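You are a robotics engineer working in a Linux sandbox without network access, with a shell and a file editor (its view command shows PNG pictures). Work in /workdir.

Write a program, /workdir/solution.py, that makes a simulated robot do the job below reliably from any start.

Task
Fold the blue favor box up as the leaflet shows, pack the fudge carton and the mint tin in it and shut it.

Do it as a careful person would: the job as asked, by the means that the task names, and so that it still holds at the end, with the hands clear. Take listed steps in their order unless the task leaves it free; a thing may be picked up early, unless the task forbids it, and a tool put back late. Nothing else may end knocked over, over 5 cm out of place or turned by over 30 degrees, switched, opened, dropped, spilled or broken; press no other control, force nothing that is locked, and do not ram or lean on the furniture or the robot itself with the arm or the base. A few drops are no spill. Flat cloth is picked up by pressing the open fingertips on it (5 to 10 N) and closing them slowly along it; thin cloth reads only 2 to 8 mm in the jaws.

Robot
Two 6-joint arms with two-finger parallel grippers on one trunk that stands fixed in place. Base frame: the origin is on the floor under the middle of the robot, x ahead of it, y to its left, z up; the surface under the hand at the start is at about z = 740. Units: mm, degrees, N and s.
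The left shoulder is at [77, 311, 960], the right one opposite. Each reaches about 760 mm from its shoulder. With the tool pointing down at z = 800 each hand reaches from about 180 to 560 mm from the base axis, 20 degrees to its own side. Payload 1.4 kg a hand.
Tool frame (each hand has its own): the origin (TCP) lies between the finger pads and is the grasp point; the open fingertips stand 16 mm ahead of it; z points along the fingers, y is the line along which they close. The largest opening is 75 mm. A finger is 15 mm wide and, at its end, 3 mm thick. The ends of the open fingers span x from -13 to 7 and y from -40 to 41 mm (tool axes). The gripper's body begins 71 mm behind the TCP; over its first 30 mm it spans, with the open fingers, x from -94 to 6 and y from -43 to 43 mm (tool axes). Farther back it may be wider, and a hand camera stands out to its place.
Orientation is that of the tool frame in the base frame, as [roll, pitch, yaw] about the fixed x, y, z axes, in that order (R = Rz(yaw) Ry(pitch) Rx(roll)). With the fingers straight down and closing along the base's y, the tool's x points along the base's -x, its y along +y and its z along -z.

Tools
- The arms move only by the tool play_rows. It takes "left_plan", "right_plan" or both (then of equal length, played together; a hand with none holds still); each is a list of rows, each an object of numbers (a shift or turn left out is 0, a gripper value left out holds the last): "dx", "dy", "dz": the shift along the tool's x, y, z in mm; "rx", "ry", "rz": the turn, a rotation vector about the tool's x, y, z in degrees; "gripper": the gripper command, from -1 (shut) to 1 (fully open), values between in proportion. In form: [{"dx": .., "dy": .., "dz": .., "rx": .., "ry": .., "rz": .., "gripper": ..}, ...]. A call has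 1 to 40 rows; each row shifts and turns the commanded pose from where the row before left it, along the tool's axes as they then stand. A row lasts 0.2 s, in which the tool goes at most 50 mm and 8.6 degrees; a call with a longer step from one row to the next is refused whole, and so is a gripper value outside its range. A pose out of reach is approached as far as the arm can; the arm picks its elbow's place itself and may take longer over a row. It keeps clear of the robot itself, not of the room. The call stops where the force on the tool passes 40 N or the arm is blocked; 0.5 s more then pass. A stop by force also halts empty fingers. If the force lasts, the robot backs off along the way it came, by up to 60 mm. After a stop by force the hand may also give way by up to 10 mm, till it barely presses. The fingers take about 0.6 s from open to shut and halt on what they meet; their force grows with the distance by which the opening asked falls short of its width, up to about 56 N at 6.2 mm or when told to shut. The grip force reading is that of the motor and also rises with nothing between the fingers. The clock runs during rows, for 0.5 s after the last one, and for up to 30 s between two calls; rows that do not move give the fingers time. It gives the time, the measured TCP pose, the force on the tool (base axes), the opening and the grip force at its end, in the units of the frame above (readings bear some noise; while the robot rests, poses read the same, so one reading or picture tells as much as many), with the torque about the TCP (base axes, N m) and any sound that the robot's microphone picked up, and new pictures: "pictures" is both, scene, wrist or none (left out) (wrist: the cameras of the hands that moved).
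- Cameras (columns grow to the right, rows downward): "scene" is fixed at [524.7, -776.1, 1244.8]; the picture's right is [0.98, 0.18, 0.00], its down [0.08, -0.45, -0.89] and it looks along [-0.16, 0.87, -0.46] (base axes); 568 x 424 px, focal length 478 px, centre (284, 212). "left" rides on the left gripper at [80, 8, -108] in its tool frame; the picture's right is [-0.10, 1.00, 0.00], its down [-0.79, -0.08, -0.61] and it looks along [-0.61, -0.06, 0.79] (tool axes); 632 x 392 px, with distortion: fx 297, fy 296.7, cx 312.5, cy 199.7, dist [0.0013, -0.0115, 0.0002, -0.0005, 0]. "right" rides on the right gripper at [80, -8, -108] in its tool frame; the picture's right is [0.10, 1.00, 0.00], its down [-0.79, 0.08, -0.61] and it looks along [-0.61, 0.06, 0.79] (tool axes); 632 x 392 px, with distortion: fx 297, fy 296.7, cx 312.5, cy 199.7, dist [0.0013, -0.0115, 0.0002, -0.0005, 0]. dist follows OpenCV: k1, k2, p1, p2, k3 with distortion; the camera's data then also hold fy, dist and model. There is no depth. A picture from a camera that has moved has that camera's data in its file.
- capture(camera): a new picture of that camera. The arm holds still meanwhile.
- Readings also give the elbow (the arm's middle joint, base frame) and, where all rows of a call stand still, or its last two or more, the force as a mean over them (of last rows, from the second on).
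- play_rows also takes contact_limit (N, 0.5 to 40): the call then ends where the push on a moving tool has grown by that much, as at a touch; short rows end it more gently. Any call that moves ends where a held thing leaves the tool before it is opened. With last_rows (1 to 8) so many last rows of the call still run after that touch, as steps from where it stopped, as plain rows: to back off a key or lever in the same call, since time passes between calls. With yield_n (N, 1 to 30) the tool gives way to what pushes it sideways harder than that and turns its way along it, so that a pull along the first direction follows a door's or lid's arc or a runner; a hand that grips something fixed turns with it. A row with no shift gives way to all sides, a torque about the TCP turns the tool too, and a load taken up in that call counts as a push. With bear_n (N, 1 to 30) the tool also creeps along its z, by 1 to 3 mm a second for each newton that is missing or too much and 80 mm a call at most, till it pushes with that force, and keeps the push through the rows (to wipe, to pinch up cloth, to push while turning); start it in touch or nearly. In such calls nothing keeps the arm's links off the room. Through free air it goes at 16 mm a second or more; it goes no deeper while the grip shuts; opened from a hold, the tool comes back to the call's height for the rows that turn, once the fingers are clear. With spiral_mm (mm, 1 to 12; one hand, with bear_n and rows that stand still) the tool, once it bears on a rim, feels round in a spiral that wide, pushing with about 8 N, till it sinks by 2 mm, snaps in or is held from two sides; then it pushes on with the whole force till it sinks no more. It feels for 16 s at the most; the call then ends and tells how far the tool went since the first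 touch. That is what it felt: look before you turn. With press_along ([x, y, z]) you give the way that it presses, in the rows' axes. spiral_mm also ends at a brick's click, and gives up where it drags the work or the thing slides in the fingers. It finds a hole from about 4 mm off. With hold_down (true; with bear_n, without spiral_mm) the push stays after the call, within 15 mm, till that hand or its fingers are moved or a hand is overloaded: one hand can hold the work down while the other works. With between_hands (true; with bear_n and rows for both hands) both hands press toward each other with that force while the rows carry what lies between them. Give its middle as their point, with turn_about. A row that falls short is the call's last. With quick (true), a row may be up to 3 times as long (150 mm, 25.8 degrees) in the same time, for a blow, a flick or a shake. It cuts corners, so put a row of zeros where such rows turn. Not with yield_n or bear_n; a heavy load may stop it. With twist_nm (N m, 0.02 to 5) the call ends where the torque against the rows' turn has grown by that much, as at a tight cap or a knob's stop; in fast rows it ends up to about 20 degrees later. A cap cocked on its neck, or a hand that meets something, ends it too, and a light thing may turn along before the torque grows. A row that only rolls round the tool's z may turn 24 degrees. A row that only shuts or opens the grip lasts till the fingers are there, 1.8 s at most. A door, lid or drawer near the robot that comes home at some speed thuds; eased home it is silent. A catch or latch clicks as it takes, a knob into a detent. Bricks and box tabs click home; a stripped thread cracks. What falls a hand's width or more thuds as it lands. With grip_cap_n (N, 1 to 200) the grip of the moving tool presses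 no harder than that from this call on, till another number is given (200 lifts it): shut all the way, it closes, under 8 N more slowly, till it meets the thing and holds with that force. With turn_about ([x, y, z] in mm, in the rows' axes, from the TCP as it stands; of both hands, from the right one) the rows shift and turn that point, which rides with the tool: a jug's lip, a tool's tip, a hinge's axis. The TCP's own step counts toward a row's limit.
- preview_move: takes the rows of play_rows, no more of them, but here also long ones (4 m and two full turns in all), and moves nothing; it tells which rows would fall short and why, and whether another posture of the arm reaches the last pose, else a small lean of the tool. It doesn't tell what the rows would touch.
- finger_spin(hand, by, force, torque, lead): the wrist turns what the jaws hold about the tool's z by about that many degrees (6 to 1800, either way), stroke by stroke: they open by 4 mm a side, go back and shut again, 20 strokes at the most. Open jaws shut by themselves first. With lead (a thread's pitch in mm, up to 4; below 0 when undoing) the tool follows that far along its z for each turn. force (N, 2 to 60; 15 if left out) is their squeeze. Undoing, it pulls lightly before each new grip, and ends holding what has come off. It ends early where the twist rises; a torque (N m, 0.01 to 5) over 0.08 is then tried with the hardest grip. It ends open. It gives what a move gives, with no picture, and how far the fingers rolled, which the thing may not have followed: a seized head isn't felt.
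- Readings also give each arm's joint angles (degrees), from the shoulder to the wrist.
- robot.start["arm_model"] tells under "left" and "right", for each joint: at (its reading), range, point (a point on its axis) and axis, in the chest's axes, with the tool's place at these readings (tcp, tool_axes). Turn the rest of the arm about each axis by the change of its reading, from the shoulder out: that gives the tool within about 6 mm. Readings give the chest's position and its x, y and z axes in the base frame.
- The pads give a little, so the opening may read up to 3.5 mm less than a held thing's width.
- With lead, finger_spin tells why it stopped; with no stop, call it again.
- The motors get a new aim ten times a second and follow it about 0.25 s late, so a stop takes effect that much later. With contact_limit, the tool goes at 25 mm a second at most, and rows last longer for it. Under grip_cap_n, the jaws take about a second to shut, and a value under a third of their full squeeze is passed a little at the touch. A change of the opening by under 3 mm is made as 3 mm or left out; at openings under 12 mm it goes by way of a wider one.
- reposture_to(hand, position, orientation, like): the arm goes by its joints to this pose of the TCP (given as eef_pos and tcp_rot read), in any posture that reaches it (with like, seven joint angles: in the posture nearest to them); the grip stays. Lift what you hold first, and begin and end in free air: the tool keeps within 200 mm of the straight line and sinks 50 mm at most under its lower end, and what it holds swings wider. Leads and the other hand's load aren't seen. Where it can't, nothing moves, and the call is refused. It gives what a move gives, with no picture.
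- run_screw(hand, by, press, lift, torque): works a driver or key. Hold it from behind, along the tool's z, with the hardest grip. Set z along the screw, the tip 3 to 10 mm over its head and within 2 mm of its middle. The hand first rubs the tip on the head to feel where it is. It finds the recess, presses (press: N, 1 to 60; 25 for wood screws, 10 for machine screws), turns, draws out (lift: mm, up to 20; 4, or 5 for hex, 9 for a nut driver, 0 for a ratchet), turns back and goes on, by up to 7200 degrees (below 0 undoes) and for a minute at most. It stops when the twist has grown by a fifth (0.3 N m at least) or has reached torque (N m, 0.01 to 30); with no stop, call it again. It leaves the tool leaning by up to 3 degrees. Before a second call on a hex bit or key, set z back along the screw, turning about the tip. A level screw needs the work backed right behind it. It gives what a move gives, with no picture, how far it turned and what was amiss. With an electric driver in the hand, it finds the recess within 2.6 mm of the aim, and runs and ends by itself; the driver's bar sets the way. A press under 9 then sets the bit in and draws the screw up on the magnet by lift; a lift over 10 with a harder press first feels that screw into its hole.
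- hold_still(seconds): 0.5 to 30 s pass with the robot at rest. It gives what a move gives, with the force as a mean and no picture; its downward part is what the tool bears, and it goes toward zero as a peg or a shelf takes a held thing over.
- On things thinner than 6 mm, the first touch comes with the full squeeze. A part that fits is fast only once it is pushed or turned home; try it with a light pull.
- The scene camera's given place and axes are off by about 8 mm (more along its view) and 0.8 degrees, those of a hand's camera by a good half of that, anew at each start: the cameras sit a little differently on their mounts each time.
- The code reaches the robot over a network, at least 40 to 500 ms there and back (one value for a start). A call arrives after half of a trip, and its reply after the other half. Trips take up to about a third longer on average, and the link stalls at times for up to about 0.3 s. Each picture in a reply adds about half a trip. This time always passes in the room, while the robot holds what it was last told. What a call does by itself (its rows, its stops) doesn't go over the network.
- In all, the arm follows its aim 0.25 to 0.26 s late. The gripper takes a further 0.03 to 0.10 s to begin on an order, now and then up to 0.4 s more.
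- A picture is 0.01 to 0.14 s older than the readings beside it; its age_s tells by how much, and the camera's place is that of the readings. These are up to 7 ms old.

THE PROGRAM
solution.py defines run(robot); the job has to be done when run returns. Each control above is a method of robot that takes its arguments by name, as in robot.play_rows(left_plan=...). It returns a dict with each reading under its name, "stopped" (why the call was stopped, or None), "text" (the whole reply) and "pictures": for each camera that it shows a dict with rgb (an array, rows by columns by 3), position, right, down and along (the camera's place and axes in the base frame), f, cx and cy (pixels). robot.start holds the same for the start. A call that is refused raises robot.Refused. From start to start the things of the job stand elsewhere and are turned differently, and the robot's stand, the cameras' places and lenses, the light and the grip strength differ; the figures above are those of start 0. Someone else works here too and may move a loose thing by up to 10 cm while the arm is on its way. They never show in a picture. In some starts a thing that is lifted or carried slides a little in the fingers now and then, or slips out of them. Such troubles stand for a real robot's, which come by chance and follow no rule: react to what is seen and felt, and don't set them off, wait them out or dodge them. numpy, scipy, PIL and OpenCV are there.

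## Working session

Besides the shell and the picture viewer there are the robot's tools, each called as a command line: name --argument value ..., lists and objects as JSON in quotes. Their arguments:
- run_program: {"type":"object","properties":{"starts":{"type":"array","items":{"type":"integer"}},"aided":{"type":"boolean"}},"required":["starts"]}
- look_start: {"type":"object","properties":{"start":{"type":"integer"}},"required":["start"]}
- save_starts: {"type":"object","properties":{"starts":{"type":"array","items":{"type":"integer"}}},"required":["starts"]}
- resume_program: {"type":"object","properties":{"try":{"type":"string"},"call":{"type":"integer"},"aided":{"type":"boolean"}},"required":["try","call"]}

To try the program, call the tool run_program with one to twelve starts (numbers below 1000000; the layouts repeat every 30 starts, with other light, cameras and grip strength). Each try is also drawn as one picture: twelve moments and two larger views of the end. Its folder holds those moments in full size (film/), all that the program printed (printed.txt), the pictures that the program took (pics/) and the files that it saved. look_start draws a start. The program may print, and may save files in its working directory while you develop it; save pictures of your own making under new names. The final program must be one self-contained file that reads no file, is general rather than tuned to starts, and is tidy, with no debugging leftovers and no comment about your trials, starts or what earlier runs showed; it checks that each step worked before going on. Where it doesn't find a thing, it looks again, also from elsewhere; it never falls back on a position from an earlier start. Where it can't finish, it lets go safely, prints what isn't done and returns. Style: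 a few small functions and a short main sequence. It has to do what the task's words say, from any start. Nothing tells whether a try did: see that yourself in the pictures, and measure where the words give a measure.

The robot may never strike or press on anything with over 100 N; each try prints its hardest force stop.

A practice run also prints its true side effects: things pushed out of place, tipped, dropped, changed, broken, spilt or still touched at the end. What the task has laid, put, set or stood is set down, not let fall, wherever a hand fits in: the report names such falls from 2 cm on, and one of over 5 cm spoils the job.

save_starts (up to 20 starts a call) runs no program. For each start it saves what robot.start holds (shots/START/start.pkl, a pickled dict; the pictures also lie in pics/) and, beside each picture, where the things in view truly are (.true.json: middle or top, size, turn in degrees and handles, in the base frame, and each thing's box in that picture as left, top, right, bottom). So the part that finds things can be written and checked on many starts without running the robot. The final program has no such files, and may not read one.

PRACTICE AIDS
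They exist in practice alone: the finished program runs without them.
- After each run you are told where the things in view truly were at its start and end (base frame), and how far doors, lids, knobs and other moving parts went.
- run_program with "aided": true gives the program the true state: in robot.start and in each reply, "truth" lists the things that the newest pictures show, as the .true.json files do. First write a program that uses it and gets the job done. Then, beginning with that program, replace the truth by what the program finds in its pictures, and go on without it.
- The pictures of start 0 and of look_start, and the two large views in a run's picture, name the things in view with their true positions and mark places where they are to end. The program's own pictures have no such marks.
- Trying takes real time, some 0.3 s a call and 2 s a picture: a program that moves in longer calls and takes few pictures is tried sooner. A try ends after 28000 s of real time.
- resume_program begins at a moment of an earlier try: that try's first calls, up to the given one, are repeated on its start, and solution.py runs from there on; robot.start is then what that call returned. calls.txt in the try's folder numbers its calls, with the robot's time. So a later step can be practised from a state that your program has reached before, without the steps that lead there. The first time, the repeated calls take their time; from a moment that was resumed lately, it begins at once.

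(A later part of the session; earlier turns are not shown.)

```bash
cd /workdir && cat src/a_base.py src/b_card.py src/c_arm.py
```

```text
"""Folds the blue favor box, packs the fudge carton and the mint tin in it and shuts it.

Units are mm, degrees and N. The card is followed with the hand cameras, whose pictures also
calibrate the arms. Folded card springs back, so each crease is bent well past its angle and held.
"""
import re
from collections import Counter, namedtuple
from contextlib import suppress
from itertools import product

import cv2
import numpy as np
from scipy.ndimage import binary_fill_holes, map_coordinates
from scipy.spatial.transform import Rotation

X, Y, Z = np.eye(3)
ZERO = np.zeros(3)
DOWN = np.diag([-1., 1, -1])  # the tool's axes with the fingers straight down
TIP = np.array([0, 0, 16.])  # between the fingertips, in tool axes
TABLE = 740.
SIDES = {'left': 1, 'right': -1}


class Failed(Exception):
    """A step did not go as it should."""


# ---------------------------------------------------------------- geometry

def cos(angle):
    return np.cos(np.radians(angle))


def sin(angle):
    return np.sin(np.radians(angle))


def wrap(angle, period=360):
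    return (angle + period / 2) % period - period / 2


def heading(vector):
    return np.degrees(np.arctan2(vector[1], vector[0]))


def unit(vectors):
    return vectors / (np.linalg.norm(vectors, axis=-1, keepdims=True) + 1e-12)


def rot(axis, angle):
    x, y, z = axis
    cross = np.array([[0, -z, y], [z, 0, -x], [-y, x, 0]])
    return np.eye(3) + sin(angle) * cross + (1 - cos(angle)) * cross @ cross


def turned(vector):
    return rot(unit(vector), np.linalg.norm(vector))


def rotvec(matrix):
    return Rotation.from_matrix(matrix).as_rotvec(degrees=True)


def between(start, end, count):
    return np.linspace(start, end, count + 1)[1:]


# ---------------------------------------------------------------- the card

def across(u0, u1, v0, v1=None):
    return [(u0, -v0), (u1, -(v1 or v0)), (u1, v1 or v0), (u0, v0)]


# Each panel's parent and outline on the flat blank: u runs from the base's middle toward the front
# wall, v along that wall. The edge from the last corner to the first is the panel's hinge.
OUTLINES = {
    'base': (None, across(-61.5, 61.5, 86.5)),
    'front wall': ('base', across(61.5, 112.75, 86.5)),
    'wall top': ('front wall', across(112.75, 119.6, 83)),
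    'inner wall': ('wall top', across(119.6, 168, 82.5)),
    'back wall': ('base', across(-61.5, -112.5, 86)),
    'lid': ('back wall', across(-112.5, -225.6, 82)),
    'lid flap': ('lid', across(-225.6, -270, 79, 66)),
    **{f'{side} {name}': (parent.format(side), [(u, -sign * v) for u, v in corners])
       for side, sign in SIDES.items() for name, parent, corners in (
           ('side', 'base', [(-58, 86.5), (-58, 137.8), (58, 137.8), (58, 86.5)]),
           ('front ear', '{} side', [(58, 88.5), (118, 88.5), (118, 126), (100, 136), (58, 136)]),
           ('back ear', '{} side', [(-58, 88.5), (-116, 88.5), (-116, 126), (-98, 136), (-58, 136)]),
           ('lid wing', 'lid', [(-115, 82), (-126, 100), (-145, 116), (-168, 126.5), (-203, 126.5), (-219, 82)]),
           ('tab', 'inner wall', [(160, 32), (171, 32), (171, 65), (160, 65)]))}}
NAMES = list(OUTLINES)


class Card:
    """The blank as hinged slabs, 3 mm thick, with sample points on their rims and faces."""

    def __init__(self):
        self.planes = np.tile([0, 0, 1, 1.5], (len(NAMES), 8, 1))
        self.planes[:, 1, 2] = -1
        self.corners = [np.c_[corners, np.zeros(len(corners))] for _, corners in OUTLINES.values()]
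        edges = []
        for i, ends in enumerate(self.corners):
            for k, (a, b) in enumerate(zip(np.roll(ends, 1, 0), ends), 2):
                out = unit(np.cross(b - a, Z))
                out *= np.sign(out @ (a - ends.mean(0)))
                self.planes[i, k] = *out, out @ a
                edges.append((i, k, a, b, out))
        self.hinges = [(a, np.cross(Z, out)) for _, k, a, _, out in edges if k == 2]
        self.blue, rims = np.ones((len(NAMES), 8), bool), []
        for i, k, a, b, out in edges:
            self.blue[i, k] = self.covers((a + b) / 2 + out).any()  # cut edges show the brown core
            slit = not self.blue[i, k] and self.covers((a + b) / 2 + 4 * out).any()
            count = 0 if slit else int(np.linalg.norm(b - a) / 7)
            rims += [(i, *(a + (b - a) * (j + .5) / count + z * Z), *unit(b - a))
                     for j in range(count) for z in (-1.5, 1.5)]
        self.rims = np.array(rims)
        self.faces = np.array([(i, u, v, 0.) for u in range(-262, 172, 14) for v in range(-132, 133, 22)
                               for i in np.flatnonzero(self.covers([u, v, 0], 4))])

    def carried(self, name):
        """The numbers of a panel and of all that hang on it."""
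        return sum((self.carried(child) for child in NAMES if OUTLINES[child][0] == name), [NAMES.index(name)])

    def covers(self, point, margin=0):
        return (self.planes[..., :3] @ point + margin * (self.planes[..., 2] == 0) <= self.planes[..., 3]).all(1)

    def places(self, pose, angles):
        """Every panel's turn and shift, for the box's x, y and heading and its hinge angles."""
        turns, shifts = [rot(Z, pose[2])], [np.array([pose[0], pose[1], TABLE + 1.5])]
        for name, (point, axis), angle in list(zip(NAMES, self.hinges, angles))[1:]:
            parent = NAMES.index(OUTLINES[name][0])
            turns.append(turns[parent] @ rot(axis, angle))
            shifts.append(shifts[parent] + (turns[parent] - turns[-1]) @ point)
        return np.array(turns), np.array(shifts)

    @staticmethod
    def put(samples, places):
        panel = samples[:, 0].astype(int)
        return np.einsum('nij,nj->ni', places[0][panel], samples[:, 1:4]) + places[1][panel]

    def cast(self, eye, rays, places):
        """How far each ray goes to the card, and whether it meets blue there."""
        normals = self.planes[..., :3] @ places[0].transpose(0, 2, 1)
        room = self.planes[..., 3] - np.einsum('pkj,pj->pk', normals, eye - places[1])
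        slope = (rays @ normals.reshape(-1, 3).T).reshape(len(rays), *room.shape) + 1e-12
        reach = room / slope
        entries = np.where(slope < 0, reach, 0)
        depth = entries.max(2)
        depth[(depth >= np.where(slope > 0, reach, np.inf).min(2))] = np.inf
        ray, panel = np.arange(len(rays)), depth.argmin(1)
        depth = depth[ray, panel]
        return depth, self.blue[panel, entries[ray, panel].argmax(1)] & np.isfinite(depth)


CARD = Card()


# ---------------------------------------------------------------- the arms

# A waypoint: a point of the tool, the tool's axes, the force to push with, the jaws' opening.
Way = namedtuple('Way', 'point axes force opening', defaults=(ZERO, None))


class Arm:
    """One arm's kinematics. Its commands lead the soft joints by their friction and their give."""
    STIFFNESS = np.radians([80, 80, 80, 10, 10, 10])  # N m per degree
    FRICTION = np.array([.35, 1.5, .9, 1.5, 1.2, .8])  # degrees by which each joint trails
    SAG = np.array([0, 0, .1, -.5, 0, 0])
    BACKLASH = np.array([.15, .06, .03, .08, .08, .06])

    def __init__(self, start, side):
        model, joints = start['arm_model'][side], [0, 1, 3, 4, 5, 6]
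        chest, chest_axes = np.array(start['chest position']), np.array(start['chest axes'])
        self.side, self.sign = side, SIDES[side]
        self.home, self.range = np.array(model['at'])[joints], np.array(model['range'])[joints]
        self.pivots = np.array(model['point'])[joints] @ chest_axes + chest
        self.axes = unit(np.array(model['axis'])[joints] @ chest_axes)
        self.tcp = np.array(model['tcp']) @ chest_axes + chest
        self.tool = Rotation.from_matrix((np.array(model['tool_axes']) @ chest_axes).T).as_matrix()
        self.errors, self.lag, self.way = np.zeros(12), np.zeros((2, 6)), np.zeros(6)
        self.point, self.opening = TIP, 75
        rgb = start['pictures'][side]['rgb'].astype(float)
        wood = rgb[(rgb[..., 0] > 1.15 * rgb[..., 2]) & (rgb[..., 0] > 70)]
        self.gains = [165, 140, 105] / np.median(wood, 0)  # the table gives the camera's white balance
        self.read(start)
        self.restart()
        self.sent = self.reading

    def read(self, reply):
        self.joints = np.delete(reply[self.side + '_joint angles'], 2)
        self.width = reply[self.side + '_width']
        axes = Rotation.from_euler('xyz', reply[self.side + '_tcp_rot'], degrees=True).as_matrix()
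        self.reading = np.array(reply[self.side + '_eef_pos']), axes

    def restart(self):
        """Takes up the waypoints from where the arm is."""
        self.goal = Way(*self.pose())
        self.wanted, self.anchor, self.command = (self.joints.copy() for _ in range(3))

    def chain(self, joints, errors=np.zeros(12)):
        """The TCP, the tool's axes and each joint's pivot and axis, given the joints' and the foot's errors."""
        turn, pivots, axes = turned(errors[9:]), [], []
        shift = errors[6:9] + self.pivots[0] - turn @ self.pivots[0]
        for pivot, axis, angle in zip(self.pivots, self.axes, joints + errors[:6] - self.home):
            pivots.append(turn @ pivot + shift)
            axes.append(turn @ axis)
            turn = turn @ rot(axis, angle)
            shift = pivots[-1] - turn @ pivot
        return turn @ self.tcp + shift, turn @ self.tool, np.array(pivots), np.array(axes)

    def pose(self):
        tcp, tool = self.chain(self.joints - self.BACKLASH * self.way, self.errors)[:2]
        return tcp + tool @ self.point, tool

    def use(self, point):
        """Waypoints refer to this point of the tool from now on."""
        self.goal = self.goal._replace(point=self.goal.point + self.goal.axes @ (point - self.point))
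        self.point = np.array(point, float)

    def solve(self, way, joints):
        """The joint readings nearest to these that reach the waypoint, and the miss."""
        low, high = self.range[:, 0] + [5, 5, 12, 4, 4, 3], self.range[:, 1] - 4
        for _ in range(40):
            tcp, tool, pivots, axes = self.chain(joints - self.BACKLASH * self.way, self.errors)
            miss = np.r_[(way.point - way.axes @ self.point - tcp) / 200, np.radians(rotvec(way.axes @ tool.T))]
            if np.linalg.norm(miss) < 2e-4:
                break
            jacobian = np.c_[np.cross(axes, tcp - pivots) / 200, axes].T
            step = jacobian.T @ np.linalg.solve(jacobian @ jacobian.T + 1e-3 * np.eye(6), miss)
            joints = np.clip(joints + np.degrees(step) / max(1, 2 * np.abs(step).max()), low, high)
        return joints, 200 * np.linalg.norm(miss)

    def margin(self, way):
        """How many degrees the joints keep from their limits at a waypoint."""
        bearing = heading(way.point - self.pivots[0])
        roll = np.clip(self.sign * wrap(heading(-way.axes[:, 0]) - bearing), -110, 110)
        joints, miss = self.solve(way, np.array([-self.sign * bearing, 45, 80, 60, 90, roll]))
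        return min(*(joints - self.range[:, 0]), *(self.range[:, 1] - joints), joints[2] - 20) - miss

    def eased(self, way):
        """The waypoint, with the fingers leaning outward if it is hard to reach."""
        axis = unit(np.cross(way.point - self.pivots[0], Z))
        leaning = (way._replace(axes=rot(axis, lean) @ way.axes) for lean in range(0, 29, 4))
        return next((way for way in leaning if self.margin(way) > 10), way)

    def lead(self):
        friction = self.FRICTION.copy()
        friction[1] = .35 + .0037 * np.hypot(*(self.goal.point - self.pivots[0])[:2])
        return self.SAG + friction * self.way + np.where(self.way > 0, self.lag[1], self.lag[0])

    def count(self, way, speed, turn):
        """The number of rows to a waypoint; the table is met slowly."""
        shift = way.point - self.goal.point
        return int(np.ceil(max(1, np.linalg.norm(shift) / speed, -shift[2] / 4 * (way.point[2] < TABLE + 8),
                               np.linalg.norm(rotvec(self.goal.axes.T @ way.axes)) / turn,
                               np.linalg.norm(way.force - self.goal.force) / 3)))

    def advance(self, way, share):
        """Takes the goal a share of the way on; gives the joint command and the opening."""
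        point, axes, force, _ = self.goal
        self.goal = Way(point + (way.point - point) * share, axes @ turned(rotvec(axes.T @ way.axes) * share),
                        force + (way.force - force) * share)
        self.wanted, miss = self.solve(self.goal, self.wanted)
        if miss > 8:
            raise Failed(f'the {self.side} hand cannot reach {self.goal.point.round()}')
        moved = np.abs(self.wanted - self.anchor) > .12
        self.way[moved], self.anchor[moved] = np.sign(self.wanted - self.anchor)[moved], self.wanted[moved]
        tcp, tool, pivots, axes = self.chain(self.wanted)
        torques = np.cross(axes, tcp + tool @ self.point - pivots) @ self.goal.force / 1000
        self.command = self.wanted + self.lead() + torques / self.STIFFNESS
        if way.opening is None:
            return self.command, None
        self.opening += (way.opening - self.opening) * share
        return self.command, self.opening

    def nudge(self):
        """Learns from where the joints came to rest in free air, and commands what is missing."""
        miss, before = self.wanted - self.joints, self.lead()
        used = (self.way > 0).astype(int), np.arange(6)
        self.lag[used] = np.clip(self.lag[used] + miss, -self.FRICTION, self.FRICTION)
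        short = np.abs(miss) > [.15, .15, .15, .3, .3, .6]
        self.way[short], self.anchor = np.sign(miss[short]), self.wanted.copy()
        self.command = self.command + np.where(short, self.lead() - before, 0)
        return self.command, None

    def rows(self, command, opening):
        """The rows that take the commanded pose to that of these joint angles."""
        point, axes = self.sent
        self.sent = self.chain(np.clip(command, self.range[:, 0] + 1, self.range[:, 1] - 1))[:2]
        shift, turn = self.sent[0] - point, rotvec(axes.T @ self.sent[1])
        count = int(np.ceil(max(1, np.linalg.norm(shift) / 49, np.linalg.norm(turn) / 8.5)))
        steps = [np.r_[shift @ axes @ turned(turn * i / count), turn] / count for i in range(count)]
        rows = [dict(zip(('dx', 'dy', 'dz', 'rx', 'ry', 'rz'), step.tolist())) for step in steps]
        if opening is not None:
            rows[-1]['gripper'] = float(np.clip(opening / 37.5 - 1, -1, 1))
        return rows
```

```bash
cd /workdir && cat src/d_sight.py
```

```text
# ---------------------------------------------------------------- sight

LABELS = {'fudge carton': (55, 36, 95), 'mint tin': (50, 50, 78)}  # length, width, per cent of that rectangle


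class View:
    """One picture, with its colours sorted and the camera's place."""

    def __init__(self, picture, arm):
        self.lens, self.arm, self.joints = picture, arm, arm.joints - arm.BACKLASH * arm.way
        self.rgb = cv2.GaussianBlur(np.float32(picture['rgb'] * arm.gains), (0, 0), .7)
        self.contrast = self.rgb[..., 2] - self.rgb[..., 0]
        self.blue = self.contrast / (self.rgb[..., 2] + self.rgb[..., 0] + 30)
        grey = (self.blue < .14) & ((self.blue > -.1) | (self.rgb[..., 0] < 60))
        grey = cv2.morphologyEx(np.uint8(grey), cv2.MORPH_OPEN, np.ones((7, 7)))
        self.hidden = cv2.dilate(grey, np.ones((7, 7))).astype(np.float32)  # the robot, mostly
        self.cover = np.where(self.blue > .2, 1, self.hidden - 1)
        axes = Rotation.from_matrix(np.array([picture[k] for k in ('right', 'down', 'along')]).T).as_matrix()
        tcp, tool = arm.reading
        self.mount = (picture['position'] - tcp) @ tool, tool.T @ axes

    def aim(self, errors):
        """Places the camera, given the errors of the arm and of the camera's mount."""
        self.tcp, self.tool = self.arm.chain(self.joints, errors[:12])[:2]
        self.eye = self.tcp + self.tool @ (self.mount[0] + errors[12:15])
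        self.axes = self.tool @ turned(errors[15:]) @ self.mount[1]

    def project(self, points):
        local, lens = (points - self.eye) @ self.axes, self.lens
        x, y = np.moveaxis(local[..., :2] / np.maximum(local[..., 2:], 1e-3), -1, 0)
        k1, k2, p1, p2, k3 = lens.get('dist', [0] * 5)
        r2 = np.minimum(x * x + y * y, 2.5)
        scale = 1 + r2 * (k1 + r2 * (k2 + r2 * k3))
        x, y = x * scale + 2 * p1 * x * y + p2 * (r2 + 2 * x * x), y * scale + 2 * p2 * x * y + p1 * (r2 + 2 * y * y)
        return np.stack([lens['f'] * x + lens['cx'], lens.get('fy', lens['f']) * y + lens['cy']], -1)

    @staticmethod
    def sample(image, pixels, outside=0., order=1):
        return map_coordinates(image, [pixels[..., 1], pixels[..., 0]], order=order, cval=outside)

    def overlap(self, places):
        """How many pixels within the card's outline are blue, less those that show the table."""
        mask = np.zeros(self.cover.shape, np.uint8)
        for corners, turn, shift in zip(CARD.corners, *places):
            cv2.fillConvexPoly(mask, np.int32(8 * self.project(corners @ turn.T + shift).clip(-2e3, 2e3)), 1, shift=3)
        return self.cover[mask > 0].sum()

    def edges(self, rims, places, reach):
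        """The rim samples at which blue should end in this picture, and where it does so nearby.

        Gives those samples, their pixels, the direction out of the blue and the offset (or nan)."""
        points = CARD.put(rims, places)
        shown = self.sample(self.hidden, self.project(points), 1) == 0
        rims, points = rims[shown], points[shown]
        rays, distance = unit(points - self.eye), np.linalg.norm(points - self.eye, axis=1)
        along = np.einsum('nij,nj->ni', places[0][rims[:, 0].astype(int)], rims[:, 4:])
        aside = unit(np.cross(rays, along)) * 1.2 / self.lens['f']
        (depth1, blue1), (depth2, blue2) = (CARD.cast(self.eye, rays + k * aside, places) for k in (1, -1))
        shown = (blue1 != blue2) & (CARD.cast(self.eye, rays, places)[0] > distance - 2)
        pixels = self.project(points[shown])
        out = unit(self.project(self.eye + (rays + aside * np.where(blue1, -1, 1)[:, None])[shown]) - pixels)
        steps = np.arange(-reach - 2, reach + 2.1, .5)
        line = pixels[:, None] + steps[:, None] * out[:, None]
        blue, contrast = self.sample(self.blue, line), self.sample(self.contrast, line)
        drop = contrast[:, 2:-6] - contrast[:, 6:-2]
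        valid = (blue[:, :-8] > .2) & (blue[:, :-8] - blue[:, 7:-1] > .17) & (drop > 8)
        valid &= self.sample(self.hidden, line[:, 8:], 1) == 0
        best = (valid * drop * np.exp(-(steps[4:-4] / reach) ** 2)).argmax(1)
        weights = np.maximum(drop, 1e-3) ** 4 * (np.abs(np.arange(drop.shape[1]) - best[:, None]) <= 3)
        offsets = np.where(valid.any(1), weights @ steps[4:-4] / weights.sum(1), np.nan)
        return rims[shown], pixels, out, offsets

    def support(self, rims, places, reach):
        """The length of the rims that show in the picture, less that of those that should and don't."""
        _, pixels, _, offsets = self.edges(rims, places, reach)
        crowd = np.exp(-np.sum((pixels[:, None] - pixels) ** 2, 2) / 128).sum(1)
        return 2.5 * np.sum((np.nan_to_num(np.exp(-2 * (offsets / reach) ** 2)) - .4) / crowd)

    def find(self, name, height=TABLE + 19):
        """At how many levels of brightness a thing's printed label shows, and its x, y and heading."""
        grid = np.stack(np.meshgrid(np.arange(150., 720), np.arange(-640, 640), [height]), -1)[:, :, 0]
        pixels, disc = self.project(grid), cv2.getStructuringElement(cv2.MORPH_ELLIPSE, (9, 9))
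        white, blue = np.float32(self.sample(self.rgb.min(2), pixels)), self.sample(self.blue, pixels)
        paper, found = cv2.morphologyEx(white, cv2.MORPH_CLOSE, disc), []
        for level in np.geomspace(50, 245, 36):
            pale = cv2.morphologyEx(np.uint8(paper > level), cv2.MORPH_OPEN, disc)
            for contour in cv2.findContours(pale, cv2.RETR_LIST, cv2.CHAIN_APPROX_SIMPLE)[0]:
                middle, size, angle = cv2.minAreaRect(contour)
                shape = max(size) + 1, min(size) + 1, 100 * cv2.contourArea(contour) / (np.prod(size) + 1)
                if np.abs(np.subtract(shape, LABELS[name])) @ [1, 1, .5] < 14:
                    label, angle = cv2.drawContours(0 * pale, [contour], 0, 1, -1) > 0, angle + 90 * (size[0] < size[1])
                    ends = self.sample(blue, middle + np.outer([-36, 36], [cos(angle), sin(angle)])) - blue[label].mean()
                    if np.mean(white[label] < .88 * paper[label]) > .1 and abs(blue[label].mean()) < .22:
                        found += [(*(grid[0, 0, :2] + middle), angle)] * int(name == 'mint tin' or ends.max() < -.12)
        return max([(0, 0, 0, 0)] + [(sum(np.hypot(x - a, y - b) < 4 for a, b, _ in found), x, y, angle)
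                                     for x, y, angle in found])


class Sight:
    """A running estimate of the box's place, its hinge angles and the errors of both arms."""
    POSE, ANGLES = slice(0, 3), slice(3, 3 + len(NAMES))
    # For each arm: the errors of its joints, foot and camera mount, then what the posture adds to the joints'.
    ERRORS = dict(zip(SIDES, ANGLES.stop + np.arange(48).reshape(2, 24)))
    LASTING = [1, 1.2, 1.2, 3, 1.5, 2.5, 10, 3, 3, .5, .8, .1, 5, 4, 6, .4, .4, .4]
    PASSING = [.1, .12, .12, .25, .25, .3]

    def __init__(self):
        spread = np.r_[300, 300, 90, np.ones(len(NAMES)), (self.LASTING + self.PASSING) * 2]
        self.state, self.covariance = np.zeros(len(spread)), np.diag(spread ** 2)
        self.random = np.random.default_rng(0)

    def __getitem__(self, name):
        return self.state[3 + NAMES.index(name)]

    def __setitem__(self, name, angle):
        self.state[3 + NAMES.index(name)] = angle

    def doubt(self, name):
        return np.sqrt(self.covariance.diagonal()[3 + NAMES.index(name)])

    def forget(self, indices, spread):
        self.covariance[indices], self.covariance[:, indices] = 0, 0
        self.covariance[indices, indices] = np.square(spread)

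    def loosen(self, views, moved):
        """Allows for what has changed since the last pictures."""
        self.covariance[self.POSE, self.POSE] += np.diag([moved, moved, moved / 3]) ** 2
        self.forget(np.arange(3, self.ANGLES.stop), np.clip(np.abs(self.state[self.ANGLES]) / 2, .2, 6))
        for view in views:
            passing = self.ERRORS[view.arm.side][18:]
            self.state[passing] = 0
            self.forget(passing, self.PASSING)

    def errors(self, state, arm):
        errors = state[self.ERRORS[arm.side]]
        return np.r_[errors[:6] + errors[18:], errors[6:18]]

    def arrange(self, state, views):
        for view in views:
            view.aim(self.errors(state, view.arm))
        return CARD.places(state[self.POSE], state[self.ANGLES])

    def search(self, views, around, spread):
        """The state whose place of the box, within a spread, best covers the blue in the pictures."""
        self.arrange(self.state, views)
        u, v, z = CARD.put(CARD.faces, CARD.places(ZERO, self.state[self.ANGLES])).T
        poses = around + self.random.uniform(-1, 1, (20 * spread[0] + 500, 3)) * spread
        for step in (20, 12, 7, 4, 2):
            x, y, turn = poses.T[..., None]
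            points = np.stack([x + u * cos(turn) - v * sin(turn), y + u * sin(turn) + v * cos(turn), z + 0 * x], -1)
            scores = sum(view.sample(view.cover, view.project(points), order=0).sum(1) for view in views)
            best = poses[np.argsort(-scores)[:40]]
            poses = np.r_[best, np.repeat(best, 15, 0) + self.random.normal(0, step, (600, 3)) * [1, 1, .4]]
        return np.r_[best[0], self.state[3:]]

    def scan(self, state, views, names):
        """The angles of a chain of hinges that the pictures bear out best; a third one bends with the second."""
        indices, state = [3 + NAMES.index(name) for name in names], state.copy()
        rims = CARD.rims[np.isin(CARD.rims[:, 0], CARD.carried(names[0]))]

        def chain(angles):
            first, second = angles
            if 'lid' in names:  # only a lid that is caught keeps the back wall upright
                return np.array([min(first, 91 if second > 60 else 54), second, np.interp(second, [5, 90], [58, 88])])
            return np.array([min(first, 91) if 'wall' in names[0] else first, second, second])[:len(names)]

        def score(angles, reach):
            state[indices] = chain(angles)
            places = self.arrange(state, views)
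            surprise = np.abs(state - self.state)[indices].sum() / 30
            weight = .05 if names[1:] else .01
            return sum(view.support(rims, places, reach) + weight * view.overlap(places) for view in views) - surprise
        grid = np.arange(-50 if 'ear' in names[0] else 0, 112, 6. if names[1:] else 2.)
        tried = [np.array([first, second]) for first in grid for second in (grid if names[1:] else [0])]
        for reach in (9, 6, 4, 3):
            best = sorted(tried, key=lambda angles: -score(angles, reach))[:6]
            tried = best + [angles + self.random.normal(0, reach * .5, 2) for angles in best * 6]
        return chain(best[0])

    def settle(self, state, misses, noise):
        """One Gauss-Newton step toward the likeliest state; gives it and its covariance."""
        miss = misses(state)
        slopes = np.array([misses(state + step) - miss for step in np.eye(len(state)) * .01]).T / .01
        weights = 1 / (noise ** 2 + 4 * miss ** 2)
        known = np.linalg.inv(self.covariance)
        covariance = np.linalg.inv(slopes.T * weights @ slopes + known)
        return state - covariance @ (slopes.T @ (weights * miss) + known @ (state - self.state)), covariance

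    def fit(self, state, views, reaches):
        """Draws the model onto the pictures' edges; gives it, its covariance and the share that matches."""
        for reach in reaches:
            places = self.arrange(state, views)
            found = [view.edges(CARD.rims, places, reach) for view in views]
            offsets = np.concatenate([edge[3] for edge in found])

            def misses(trial):
                places = self.arrange(trial, views)
                moves = [np.sum((view.project(CARD.put(rims, places)) - pixels) * out, 1)
                         for view, (rims, pixels, out, _) in zip(views, found)]
                return (np.concatenate(moves) - offsets)[np.isfinite(offsets)]
            state, covariance = self.settle(state, misses, .5 + reach / 2)
        return state, covariance, np.sum(np.abs(offsets) < 1.5) / (len(offsets) + 10)

    def guesses(self, views):
        """States from which to start a fit, in rounds that trust the last estimate less and less."""
        yield [self.state, self.search(views, self.state[self.POSE], (40, 40, 12))]
        turns = range(0, 360, 60) if self.covariance[2, 2] > 30 ** 2 else (-20, 0, 0, 20)
        yield [self.search(views, (430, 0, self.state[2] + turn), (200, 350, 30)) for turn in turns]

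    def observe(self, views, moved, folded=(), least=.55):
        """Updates the estimate from pictures; folded names the hinges whose angles are in doubt."""
        self.loosen(views, moved)
        for guesses in self.guesses(views):
            state = max((self.fit(guess, views, (24, 14, 8, 4)) for guess in guesses), key=lambda fit: fit[2])[0]
            if folded:
                indices = [3 + NAMES.index(name) for name in folded]
                self.state[indices] = state[indices] = self.scan(state, views, list(folded))
                self.forget(indices, 6)
            if np.abs(state - self.state)[self.POSE].max() > 25:
                self.state[self.POSE] = state[self.POSE]
                self.forget([0, 1, 2], [30, 30, 10])
            state, covariance, self.match = self.fit(state, views, (8, 4, 3))
            if self.match > least:
                self.state, self.covariance = state, covariance
                return True
        return False

    def sight_fingers(self, views):
        """Calibrates a camera's mount by the open fingertips, which stay dark in all of its pictures."""
        view, light = views[0], np.max([view.rgb for view in views], axis=(0, 3))

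        def tips(state):
            self.arrange(state, [view])
            return view.project(view.tcp + np.array([[5.2, -39.6, 15.5], [5.2, 39.6, 15.5]]) @ view.tool.T)
        seen = []
        for left, top in np.round(tips(self.state) - 25).astype(int):
            window = cv2.resize(light[top:top + 60, left:left + 50], None, fx=4, fy=4, interpolation=cv2.INTER_CUBIC)
            dark = window < (np.percentile(window, 5) + np.median(window[:60])) / 2
            labels, stats = cv2.connectedComponentsWithStats(np.uint8(dark))[1:3]
            rows, columns = np.nonzero(labels == 1 + stats[1:, cv2.CC_STAT_AREA].argmax())
            seen.append((left - .4 + columns[rows < rows.min() + 6].mean() / 4, top - .5 + rows.min() / 4))
        state = self.state
        for noise in (20, 5, 1, .4):
            state, covariance = self.settle(state, lambda trial: (tips(trial) - seen).ravel(), noise)
        self.state, self.covariance = state, covariance
```

```bash
cd /workdir && cat src/e_rig.py src/f_prep.py
```

```text
# ---------------------------------------------------------------- the robot

# The left hand's x, y, height, heading and pitch for looking over the table.
LOOKOUTS = (385, 150, 180, -70, -5), (330, 340, 160, 0, 8), (430, 330, 160, 0, -5), (460, 190, 150, 10, -20)
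MORE_LOOKOUTS = (370, 250, 170, 0, 0), (310, 250, 170, 0, 8), (510, 250, 190, 0, -16), (310, 410, 170, 0, 8)


class Rig:
    """Moves both arms through waypoints and keeps the estimate of the box up to date."""

    def __init__(self, robot):
        self.robot, self.sight, self.clicks, self.extra = robot, Sight(), 0, Counter()
        self.left, self.right = self.arms = [Arm(robot.start, side) for side in SIDES]

    def take(self, reply):
        for arm in self.arms:
            arm.read(reply)
        self.clicks += sum(line.count('click') for line in reply['text'].splitlines() if 'heard' in line)
        return reply

    def play(self, ticks, **options):
        """Plays ticks, each of which gives some arms a joint command and an opening."""
        arms, done = {arm for tick in ticks for arm in tick}, 0
        while done < len(ticks):
            plans, origins = {arm: [] for arm in arms}, []
            while done < len(ticks) and len(origins) < 32:
                for arm, order in ticks[done].items():
                    plans[arm] += arm.rows(*order)
                origins += [done] * max(1, max(map(len, plans.values())) - len(origins))
                for rows in plans.values():
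                    rows += [{'dx': 0.} for _ in range(len(origins) - len(rows))]
                done += 1
            reply = self.take(self.robot.play_rows(**{a.side + '_plan': p for a, p in plans.items()}, **options))
            stop = reply['stopped'] or ''
            halted = [arm for arm in self.arms if stop or f'{arm.side} hand out of reach' in reply['text']]
            for arm in halted:
                arm.sent = arm.reading  # the robot goes on from the measured pose
            if 'left the tool' in stop:  # the caller checks what it holds; the rest is played again
                row = re.search(r'row (\d+)', stop)
                done, arms = origins[min(int(row[1]), len(origins)) - 1 if row else -1], self.arms
                for arm in arms:
                    ticks[done][arm] = next((t[arm] for t in ticks[done::-1] if arm in t), (arm.command, None))
            elif halted:
                raise Failed(stop or 'a hand could not follow its path')

    def move(self, paths, speed=20, turn=6, rest=1, fix=0):
        """Takes each arm through its waypoints at so many mm and degrees a row; fix trims the end."""
        ticks = []
        for stage in range(max(map(len, paths.values()))):
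            ways = {arm: path[stage] for arm, path in paths.items() if stage < len(path)}
            count = max(arm.count(way, speed, turn) for arm, way in ways.items())
            ticks += [{arm: arm.advance(way, 1 / left) for arm, way in ways.items()} for left in range(count, 0, -1)]
        self.play(ticks + [{} for _ in range(rest)])
        for _ in range(fix):
            self.play([{arm: arm.nudge() for arm in paths}, {}])

    def travel(self, paths, **options):
        paths = {arm: [arm.eased(way) for way in path] for arm, path in paths.items()}
        self.move(paths, **{'speed': 40, 'turn': 8, 'rest': 0, **options})

    def grip(self, arm, opening, **options):
        arm.opening = opening
        self.play([{arm: (arm.command, opening)}, {}, {}], **options)

    def wait(self, seconds):
        self.take(self.robot.hold_still(seconds=seconds))

    def views(self, arms):
        still = {arm.side + '_plan': [{'dx': 0.}] for arm in arms}
        pictures = self.take(self.robot.play_rows(**still, pictures='wrist'))['pictures']
        views = [View(pictures[arm.side], arm) for arm in arms]
        self.sight.arrange(self.sight.state, views)
        return views

    def learn(self, views, moved, folded=(), least=.55):
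        seen = self.sight.observe(views, moved, folded, least)
        for arm in self.arms:
            arm.errors = self.sight.errors(self.sight.state, arm)[:12]
        return seen

    def hover(self, paths):
        """Goes near the card and corrects, by a close look, where the hands stand to it."""
        self.travel(paths, rest=1)
        before = self.sight.state[:3].copy()
        if not self.learn(self.views(list(paths)), 2, least=.4) or np.abs(self.sight.state[:3] - before).max() > 12:
            raise Failed('the box is not where it was')

    def withdraw(self, arms, height=110):
        """Stops pushing, draws the fingers back along their length and lifts them."""
        paths = {}
        for arm in arms:
            point, axes = arm.goal[:2]
            back = point - axes[:, 2] * np.clip(TABLE + height - point[2], 0, 50)
            top = arm.eased(Way(np.r_[back[:2], max(back[2], TABLE + height)], axes))
            paths[arm] = [Way(point, axes), Way(back, axes), top]
        self.move(paths, speed=15, rest=0)

    def make_room(self, arm):
        """Parks the other hand."""
        self.travel({other: [Way(np.array([300, other.sign * 330, TABLE + 150]), DOWN)]
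                     for other in self.arms if other is not arm})

    def overlook(self, x, y, z, swing, pitch, middle=0):
        """Takes both hands above the table, as mirror images about y = middle, and gives their pictures."""
        for arm in self.arms:
            arm.use(TIP)
        self.travel({arm: [Way(np.array([x, middle + arm.sign * y, TABLE + z]),
                               rot(Z, arm.sign * swing) @ rot(Y, pitch) @ DOWN)]
                     for arm in self.arms}, rest=1)
        return self.views(self.arms)

    def survey(self, folded=()):
        """Finds the box's place and the named hinges' angles from above."""
        first = [*folded, 'base'][0]
        faces = CARD.faces[np.isin(CARD.faces[:, 0], CARD.carried(first))]
        for place in LOOKOUTS[1:]:
            middle = CARD.put(faces, self.sight.arrange(self.sight.state, []))[:, 1].mean()
            views = self.overlook(*LOOKOUTS[0], middle.clip(-130, 130))
            if self.learn(views, 15, folded) and self.sight.doubt(first) < 4:
                return
            more = self.overlook(*place)
            if self.learn(views + more, 15, folded):
                return
            self.learn(more, 15)
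        raise Failed('the box is not to be seen')

    def recover(self):
        """Lets go, backs away and gives both arms a known commanded pose again."""
        for arm in self.arms:
            arm.restart()
            with suppress(Failed):
                self.grip(arm, min(arm.width + 12, 75), grip_cap_n=200)
        for arm in self.arms:
            with suppress(Failed):
                self.withdraw([arm])
        for arm in self.arms:
            point, axes = arm.reading
            angles = Rotation.from_matrix(axes).as_euler('xyz', degrees=True)
            with suppress(self.robot.Refused):
                self.take(self.robot.reposture_to(hand=arm.side, position=point.tolist(), orientation=angles.tolist(),
                                                  like=np.insert(arm.joints, 2, 0).tolist()))
            arm.restart()
            arm.sent = point, axes


class Frame:
    """Axes on the box: x along a hinge, away from the robot, y inward, z up.

    The hand on the outer side is the worker, the other the holder; the left hand works in a mirror image."""

    def __init__(self, rig, origin, inward):
        self.sight, self.origin, self.inward = rig.sight, np.r_[origin, 0], np.r_[inward, 0]
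        mirror = 1 if (rot(Z, self.sight.state[2]) @ self.inward)[1] > 0 else -1
        self.mirror, (self.holder, self.worker) = np.array([1, mirror, 1]), rig.arms[::mirror]

    def place(self):
        x, y, turn = self.sight.state[:3]
        inward = rot(Z, turn) @ self.inward
        return [x, y, TABLE] + rot(Z, turn) @ self.origin, np.c_[np.cross(inward, Z) * self.mirror[1], inward, Z]

    def __call__(self, point, turn=np.eye(3), force=ZERO, opening=None):
        origin, axes = self.place()
        return Way(origin + axes @ point, axes @ turn @ DOWN * self.mirror, axes @ force, opening)

    def where(self, arm):
        origin, axes = self.place()
        return (arm.pose()[0] - origin) @ axes


def lifted(way, height, opening=None):
    return Way(way.point + height * Z, way.axes, ZERO, opening)


# ---------------------------------------------------------------- finding and moving things

def calibrate(rig):
    """Finds the flat blank, and by it and the fingertips the errors of the arms and their cameras."""
    for arm in rig.arms:
        rig.grip(arm, 75)
    pairs = [rig.overlook(*place) for place in LOOKOUTS]
    for views in zip(*pairs):
        rig.sight.sight_fingers(views)
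    views = sorted(sum(pairs, []), key=lambda view: -np.sum(view.blue[:200] > .3))
    seen = [view.arm for view in views if rig.learn([view], 0)]
    if any(arm not in seen for arm in rig.arms):
        raise Failed('the blank is not to be seen')


def locate(rig, name):
    """The x, y and heading of the carton or the tin."""
    for place in LOOKOUTS + MORE_LOOKOUTS:
        votes, *found = max(view.find(name) for view in rig.overlook(*place))
        if votes > 1:
            return np.array(found)
    raise Failed(f'the {name} is not to be seen')


def grasp_at(arm, name, place):
    """The most upright grasp of a thing that the arm reaches."""
    outward = unit(np.r_[place[:2] - arm.pivots[0][:2], 0])
    along = place[2] if name == 'fudge carton' else heading(outward)
    along = heading(outward) + wrap(along - heading(outward), 180)
    for lean in range(0, 41, 4):
        axes = rot(np.cross(outward, Z), lean) @ rot(Z, along) @ DOWN
        way = Way(np.r_[place[:2], TABLE + 9] + axes[:, 2] * (5 - 18 * abs(axes[2, 1])), axes)
        if min(arm.margin(way), arm.margin(lifted(way, 70))) > 5:
            return way
    raise Failed(f'the {name} is out of reach')


def pick(rig, name, place):
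    """Takes a thing by its sides, after a close look; gives the arm that holds it."""
    arm = rig.left if place[1] > 0 else rig.right
    rig.make_room(arm)
    for _ in range(4):
        rig.travel({arm: [lifted(grasp_at(arm, name, place), 70, 75)]}, rest=1)
        votes, *seen = rig.views([arm])[0].find(name)
        if not votes:
            break
        shift, place = np.hypot(*(seen - place)[:2]), np.array(seen)
        if shift < 15:
            way = grasp_at(arm, name, place)
            rig.move({arm: [lifted(way, 25, LABELS[name][1] + 22), way]}, speed=12, fix=1)
            rig.grip(arm, 0, grip_cap_n=22)
            check_held(arm, name)
            return arm
    raise Failed(f'the {name} is not where it was')


def check_held(arm, name):
    if abs(arm.width - LABELS[name][1]) > 6:
        raise Failed(f'the {name} is not in the {arm.side} hand')


def carry_thing(rig, arm, name, path):
    for way in path:
        rig.travel({arm: [way]}, speed=20)
        check_held(arm, name)


def set_down(rig, arm, name, way):
    """Sets the held thing down, allowing for where it sits in the fingers, and lets go."""
    view = rig.views([arm])[0]
    tip = view.tcp + view.tool @ TIP
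    votes, x, y, _ = view.find(name, tip[2] + 15)
    off = np.array([x - tip[0], y - tip[1], 0]) @ view.tool[:, 0]
    way = way._replace(point=way.point - way.axes[:, 0] * (off if votes > 1 and abs(off) < 25 else 0))
    rig.move({arm: [Way(np.r_[way.point[:2], arm.goal.point[2]], way.axes), lifted(way, 8)]}, speed=10, fix=1)
    rig.move({arm: [way._replace(force=-3 * Z)]}, speed=5)
    rig.grip(arm, arm.width + 12, grip_cap_n=200)
    rig.withdraw([arm])


def is_aside(place):
    return abs(place[1]) > 385 and np.hypot(place[0] - 60, abs(place[1]) - 300) < 465


def set_aside(rig, name):
    """Moves a thing to a bare spot of the table beyond the room that the folding needs."""
    place = locate(rig, name)
    if is_aside(place):
        return True
    view = rig.overlook(*LOOKOUTS[1])[int(place[1] < 0)]
    patch = np.stack(np.meshgrid(np.arange(-60, 61, 10), np.arange(-45, 46, 10), [0]), -1)
    spots = [np.array([x, y * view.arm.sign, TABLE + 4]) for y in (415, 440) for x in (380, 330, 430, 290)]
    spot = max(spots, key=lambda spot: round(np.mean(view.sample(view.cover, view.project(spot + patch)) < 0), 1))
    arm = pick(rig, name, place)
    carry_thing(rig, arm, name, [lifted(arm.goal, 18), Way(spot + 18 * Z, DOWN)])
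    set_down(rig, arm, name, Way(spot, DOWN))


def off_station(rig, station):
    """How far the box has to be shifted and turned to stand at a station."""
    shift, turn = np.r_[station[:2] - rig.sight.state[:2], 0], wrap(station[2] - rig.sight.state[2])
    return shift, turn


def drag(rig, station):
    """Slides the flat blank toward a station under the fingertips: with one hand, or with both to turn it."""
    (x, y, now), turn = rig.sight.state[:3], off_station(rig, station)[1]
    middle = np.array([x, y, TABLE + 3]) - 50 * rot(Z, now) @ X
    shift = np.r_[station[:2], TABLE + 3] - 50 * rot(Z, station[2]) @ X - middle
    if np.linalg.norm(shift) > 45:
        turn, spots = 0, {rig.left if middle[1] > 0 else rig.right: ZERO}
        rig.make_room(*spots)
    else:
        turn = np.clip(turn, -50, 50)
        spots = {arm: 30 * rot(Z, now) @ X + arm.sign * 100 * rot(Z, -turn / 2) @ Y for arm in rig.arms}
    paths = {}
    for arm, spot in spots.items():
        points = np.array([middle + shift * k + rot(Z, turn * k) @ spot for k in np.linspace(0, 1, 7)])
        pulls = 4.5 * unit(np.gradient(points, axis=0)) - 6 * Z
        axes = rot(X, -25 * arm.sign) @ rot(Y, np.interp(points[:, 0].min(), [270, 370], [12, -12])) @ DOWN
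        paths[arm] = [Way(points[0], axes), Way(points[0], axes, -6 * Z)] + [
            Way(point, axes, pull) for point, pull in zip(points[1:], pulls[1:])] + [Way(points[-1], axes, -6 * Z)]
    rig.hover({arm: [lifted(path[0], 40, 0)] for arm, path in paths.items()})
    rig.move(paths, speed=10)
    rig.withdraw(paths, 60)
    rig.sight.state[:3] = *(middle + shift + 50 * rot(Z, now + turn) @ X)[:2], now + turn


def carry(rig, station):
    """Slides the box toward a station by a side, or by the front once the lid is up, as far as one grip allows."""
    (x, y, now), (shift, turn), choices = rig.sight.state[:3], off_station(rig, station), []
    for arm, spot, flip in product(rig.arms, [58 * X] if rig.sight['back wall'] > 15 else [89 * Y, -89 * Y], (90, -90)):
        path, margins = [], [np.inf]
        for k in np.linspace(0, 1, 9):
            axes = rot(Z, now + turn * k)
            way = Way([x, y, TABLE + 30] + shift * k + axes @ spot, axes @ rot(Z, heading(spot) + flip) @ DOWN)
            margins.append(arm.margin(lifted(way, 50)))
            if margins[-1] < 6:
                break
            path.append(way)
        choices.append((len(path), min(margins[:len(path) + 1]), arm, path))
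    count, _, arm, path = max(choices, key=lambda choice: choice[:2])
    if count < 2:
        raise Failed('the box is out of reach')
    rig.make_room(arm)
    rig.hover({arm: [lifted(path[0], 120, 50), lifted(path[0], 50)]})
    rig.move({arm: path[:1]}, speed=10, fix=1)
    rig.grip(arm, 0)
    rig.move({arm: path}, speed=10, turn=4, fix=1)
    rig.grip(arm, 50)
    rig.withdraw([arm], 80)
    rig.sight.state[:3] += np.r_[shift[:2], turn] * (count - 1) / 8


def bring(rig, station):
    """Gets the box to the station that suits the next step."""
    for _ in range(12):
        shift, turn = off_station(rig, station)
        if np.linalg.norm(shift) < (28 if rig.sight['back wall'] > 15 else 16) and abs(turn) < 6:
            return
        flat = min(rig.sight[f'{side} side'] for side in SIDES) < 65
        (drag if flat else carry)(rig, station)
        rig.survey()
    raise Failed('the box does not come to its place')
```

```bash
cd /workdir && cat src/g_fold.py
```

```text
# ---------------------------------------------------------------- folding

def polar(angle, radius):
    """A point of a panel that stands at an angle on the frame's hinge."""
    return radius * np.array([0, -cos(angle), sin(angle)])


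def normal(angle):
    return np.array([0, sin(angle), cos(angle)])


def lean(angle):
    return rot(Z, 7) @ rot(X, angle) @ rot(Y, 3)


def hold(rig, frame, x, y, pitch=-5):
    """The holder pins the card to the table with its shut fingers, leaning away from the worker."""
    holder, away = frame.holder, rot(X, -35) @ rot(Y, pitch)
    rig.hover({holder: [frame([x, y, 110], away, opening=0), frame([x, y, 65], away)],
               frame.worker: [frame([0, -110, 120], lean(12), opening=75)]})
    rig.move({holder: [frame([x, y, 20], away)]}, rest=0)
    rig.move({holder: [frame([x, y, 4], away), frame([x, y, 4], away, -14 * Z)]}, speed=8)


def meet(rig, frame, width, push, height=0):
    """Slides the outer fingertip, so high over the table, up to a panel's edge; gives the table's height as felt."""
    worker, upright = frame.worker, lean(9)
    worker.use(frame.mirror * [-2, -28, 16])
    rig.hover({worker: [frame([0, -width - 15, z], upright, opening=56) for z in (45 + height, 30 + height)]})
    rig.move({worker: [frame([0, -width - 15, 15], upright), frame([0, -width - 15, 0], upright, -7 * Z)]}, speed=10)
    table = frame.where(worker)[2]
    if height:
        rig.move({worker: [frame([0, -width - 15, table + height], upright)]}, speed=5, rest=0)
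    for down in [0] if height else [5, 3, 1]:  # a fingertip that clings to the table is eased
        slide = [frame([0, 2 - width, table + height], upright, [0, push * share, -down]) for share in (.6, 1, 1, 1)]
        rig.move({worker: slide}, speed=5)
        if frame.where(worker)[1] > -width - 6:
            break
    return table


def lift(rig, frame, width, drop, top, stance):
    """Follows a panel's edge, which sticks to the pad, up its arc; drop is the edge's height over the fingertip.

    For each angle, stance gives the finger's lean and the forces along and across the panel."""
    worker, aim = frame.worker, frame.where(frame.worker)
    for _ in range(20):
        point = frame.where(worker) * [0, 1, 1]
        angle = heading([-point[1], point[2] + drop])
        if np.linalg.norm(point + drop * Z) < .65 * width or angle > top + 25:
            break
        if angle > top - 3:
            return
        ahead = min(top, angle + 700 / width)
        lag = np.clip((aim - point) @ normal(angle), -10, 25)
        aim = point + polar(ahead, width) - polar(angle, width) + lag * normal(ahead)
        tilt, along, across = stance(ahead)
        rig.move({worker: [frame(aim, lean(tilt), across * normal(ahead) - polar(ahead, along))]}, speed=6, rest=0)
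    raise Failed('the panel slipped off the finger')


def nip(rig, frame, width, top, stance):
    """Lifts a flat panel by the friction of a pad on its edge, far enough for it to stay off the table."""
    worker = frame.worker
    lift(rig, frame, width, -meet(rig, frame, width, 8), top, stance)
    rig.wait(2)
    away = Way(worker.goal.point + frame.place()[1] @ polar(top, 4), worker.goal.axes)
    rig.move({worker: [away, frame([0, -width - 20, 35], lean(9))]}, speed=10, rest=0)


def reach_under(rig, frame, width, rest, top, push, force):
    """Raises a panel that stands at the angle rest to the angle top; gives the table's height as felt."""
    drop = min(width * sin(rest), 14)
    table = meet(rig, frame, width * cos(rest), np.interp(rest, [25, 70], [6, 1]), width * sin(rest) - drop)
    lift(rig, frame, width, drop - table, top, lambda angle: (4, np.interp(angle, [25, 70], [push, 0]), force))
    return table


def overbend(rig, frame, width, table, top, moment):
    """Bends a steep panel over to the angle top, holds it there and eases off."""
    worker, hinge, angle, more, down = frame.worker, (table + 3) * Z, 65, 0, 0
    worker.use(frame.mirror * [-2, -22, 16])
    for _ in range(13):
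        aim = min(top, angle + 30)
        reach, tilt = width - np.interp(aim, [110, 150], [18, 11]), np.interp(aim, [60, 150], [4, 28])
        force = normal(aim) * (moment / reach + more) - down * Z
        rig.move({worker: [frame(hinge + polar(aim, reach), lean(tilt), force, 44)]}, speed=5, rest=3 * int(aim == top))
        _, y, z = frame.where(worker) - hinge
        angle = heading([-y, z]) % 360
        if angle > top - 1.5:
            break
        if aim > 135:
            down += min(4, .25 * (aim - angle))
        else:
            more += max(0, .06 * (aim - angle - 8))
    rig.wait(8)
    back = [frame(polar(angle, width - 10), lean(20)) for angle in np.linspace(top, 55, 5)]
    rig.move({worker: back + [frame([0, -width, 90], lean(20))]}, speed=10)


def crease(rig, name, hinge, inward, width, pin, top, moment):
    """Folds up a panel that lies on the table; one that fell just short before is bent farther."""
    frame = Frame(rig, hinge, inward)
    hold(rig, frame, *pin)
    rest = rig.sight[name]
    if rest > .45 * top:
        rig.extra[name] += max(3, top - (rest + 3) / .6)
    if rest < 8:
        nip(rig, frame, width, 36, lambda angle: (9 - .35 * angle, 8, moment / width))
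        rest = rig.sight[name] = 13
    table = reach_under(rig, frame, width, rest, 72, 6, moment / width)
    overbend(rig, frame, width, table, top + rig.extra[name], moment)
    rig.withdraw([frame.holder])
    rig.sight[name] = .6 * top


def fold_side(rig, side):
    crease(rig, f'{side} side', (0, -86.5 * SIDES[side]), (0, SIDES[side]), 51.3, (0, 100), 152, 130)
    rig.sight[f'{side} front ear'] = rig.sight[f'{side} back ear'] = -12  # the base bends them back a little


def fold_wing(rig, side):
    crease(rig, f'{side} lid wing', (-182, -82 * SIDES[side]), (0, SIDES[side]), 44.5, (8, 92, 12), 155, 90)


def fold_flap(rig):
    crease(rig, 'lid flap', (-225.6, 0), (1, 0), 44.4, (-28, 72), 90, 120)


def fold_ear(rig, side, end):
    """Grips an ear of a raised side and turns it in."""
    frame, name, start = Frame(rig, (0, 0), (-1, 0)), f'{side} {end} ear', rig.sight[f'{side} {end} ear']
    worker, far, back = frame.worker, SIDES[side] * frame.mirror[1] * -1, 1 if end == 'back' else -1

    def along(angle):
        return np.array([-far * sin(angle), back * cos(angle), 0])

    def at(angle, up=0, opening=None):
        point = [87.5 * far, 58 * back, 31 + up] + (43 + 3 * far) * along(angle)
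        return frame(point, rot(Z, wrap(heading(along(75)), 180) + far * back * (max(angle, 25) - 75)), ZERO, opening)
    hold(rig, frame, 0, 200 if end == 'back' else 90)
    rig.hover({worker: [at(start, 74, 64), at(start, 39)]})
    rig.move({worker: [at(start)]}, speed=10, fix=1)
    rig.move({worker: [at(max(start, 25), -2, 0)]}, speed=4, rest=3)
    if worker.width < 1:
        raise Failed(f'the {name} is not between the fingers')
    rig.move({worker: [at(angle) for angle in between(max(start, 25), 150, 10)]}, speed=8)
    rig.wait(8)
    rig.move({worker: [at(angle) for angle in between(150, 90, 4)]}, speed=8)
    rig.move({worker: [at(88, 1, 30)]}, rest=3)
    rig.withdraw(rig.arms)
    rig.sight[name] = 88


def on_inner_wall(front, top, reach):
    """A point so far beyond the front wall's upper edge, for these angles of that wall and of what follows it."""
    return 1.5 * Z + polar(front, 51.25) + polar(front + top, reach)


def lift_front(rig, frame, flat):
    """Lifts the front wall, with the wall top and the inner wall, far enough to stay off the table."""
    width = 106.5
    if flat:
        nip(rig, frame, width, 30, lambda angle: (9 - .8 * angle, 9, 1.5))
        rig.sight['wall top'] = 15
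    reach_under(rig, frame, width, 7, 75, 3, 1.5)
    rig.move({frame.worker: [frame(polar(50, width), lean(10)), frame([0, -125, 100], lean(20))]}, speed=12, rest=0)
    rig.withdraw([frame.holder])
    rig.sight['front wall'], rig.sight['wall top'] = 30, 25


def inner_finger(frame, point, tilt, opening, force=ZERO):
    return frame(point - rot(X, tilt) @ Y * opening / 2, rot(X, tilt), force, opening)


def roll_front(rig, frame, front, rest):
    """Stands the front wall up and rolls the inner wall over the ears, till the fingers straddle both."""
    worker, top = frame.worker, 52.75 * Z

    def behind(front, rest):
        angle = front + rest
        if rest > 75:  # a wall that has sprung back is pushed by the outer finger
            return inner_finger(frame, polar(front, 42) + 60 * rot(X, 35) @ Y, 35, 58, 2 * normal(front))
        point = on_inner_wall(front, rest, 38) - max(1.5, 25.5 - .3 * angle) * normal(angle)
        return inner_finger(frame, point, np.interp(angle, [90, 180], [25, 5]), 56, 2 * normal((front + angle) / 2))
    keys = [*np.linspace((front, rest), (50, 70), 5), (70, 72), (88, 72)]
    path = [behind(*angles) for angles in (keys if rest <= 75 else np.linspace((front, rest), (90, rest), 5))]
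    away = Way(path[0].point - 18 * frame.place()[1][:, 1], path[0].axes)
    rig.hover({worker: [lifted(away, 70, 56), away]})
    for way in path:
        rig.move({worker: [way]}, speed=6, rest=0)
    rig.move({worker: [inner_finger(frame, top + polar(a, 40) - 1.5 * normal(a), 45 - a / 4.5, 56, 4 * normal(a))
                       for a in (170, 180)]}, speed=6)
    for a in (15, 30, 45):
        point = top + 6.85 * Y + polar(180 + a, 36) - 1.5 * normal(180 + a)
        opening = point[1] + 1.5 + max(0, 10 - a / 3)
        rig.move({worker: [inner_finger(frame, point, max(0, 5 - a / 6), opening, [0, .8, -5 * cos(a)])]}, speed=4, rest=2)


def lock_front(rig, frame):
    """Pinches both walls together at their foot, where the tabs drag on the floor, and presses the tabs home."""
    worker, rig.clicks = frame.worker, 0

    def pinch(height, opening, down):
        rig.move({worker: [frame([0, max(3.5, opening / 2 - 2), height], force=[0, .8, -down], opening=opening)]}, speed=3, rest=3)
    for _ in range(3):
        pinch(5, 32, 4)
        pinch(7, 0, -1)
        if worker.width < 12:
            break
    for _ in range(3):
        pinch(7, 13, 0)
        pinch(28, 13, -2)
        pinch(26, 0, 0)
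        rig.grip(worker, 0, grip_cap_n=10)
        for force in 10, 16, 22:
            pinch(20, 0, force)
        pinch(18, 0, 0)
        rig.grip(worker, 13, grip_cap_n=200)
        if rig.clicks > 1:
            break
    rig.grip(worker, 40)


def fold_front(rig):
    frame, front, rest = Frame(rig, (61.5, 0), (-1, 0)), rig.sight['front wall'], rig.sight['wall top'] + rig.sight['inner wall']
    _, y, z = on_inner_wall(front, rest, 55)
    hold(rig, frame, 0, 82)
    if y < -60 and z < 35:
        return lift_front(rig, frame, z < 10)
    roll_front(rig, frame, front, rest)
    lock_front(rig, frame)
    rig.withdraw(rig.arms, 120)
    rig.sight['front wall'], rig.sight['wall top'], rig.sight['inner wall'] = 90, 84, 96
```

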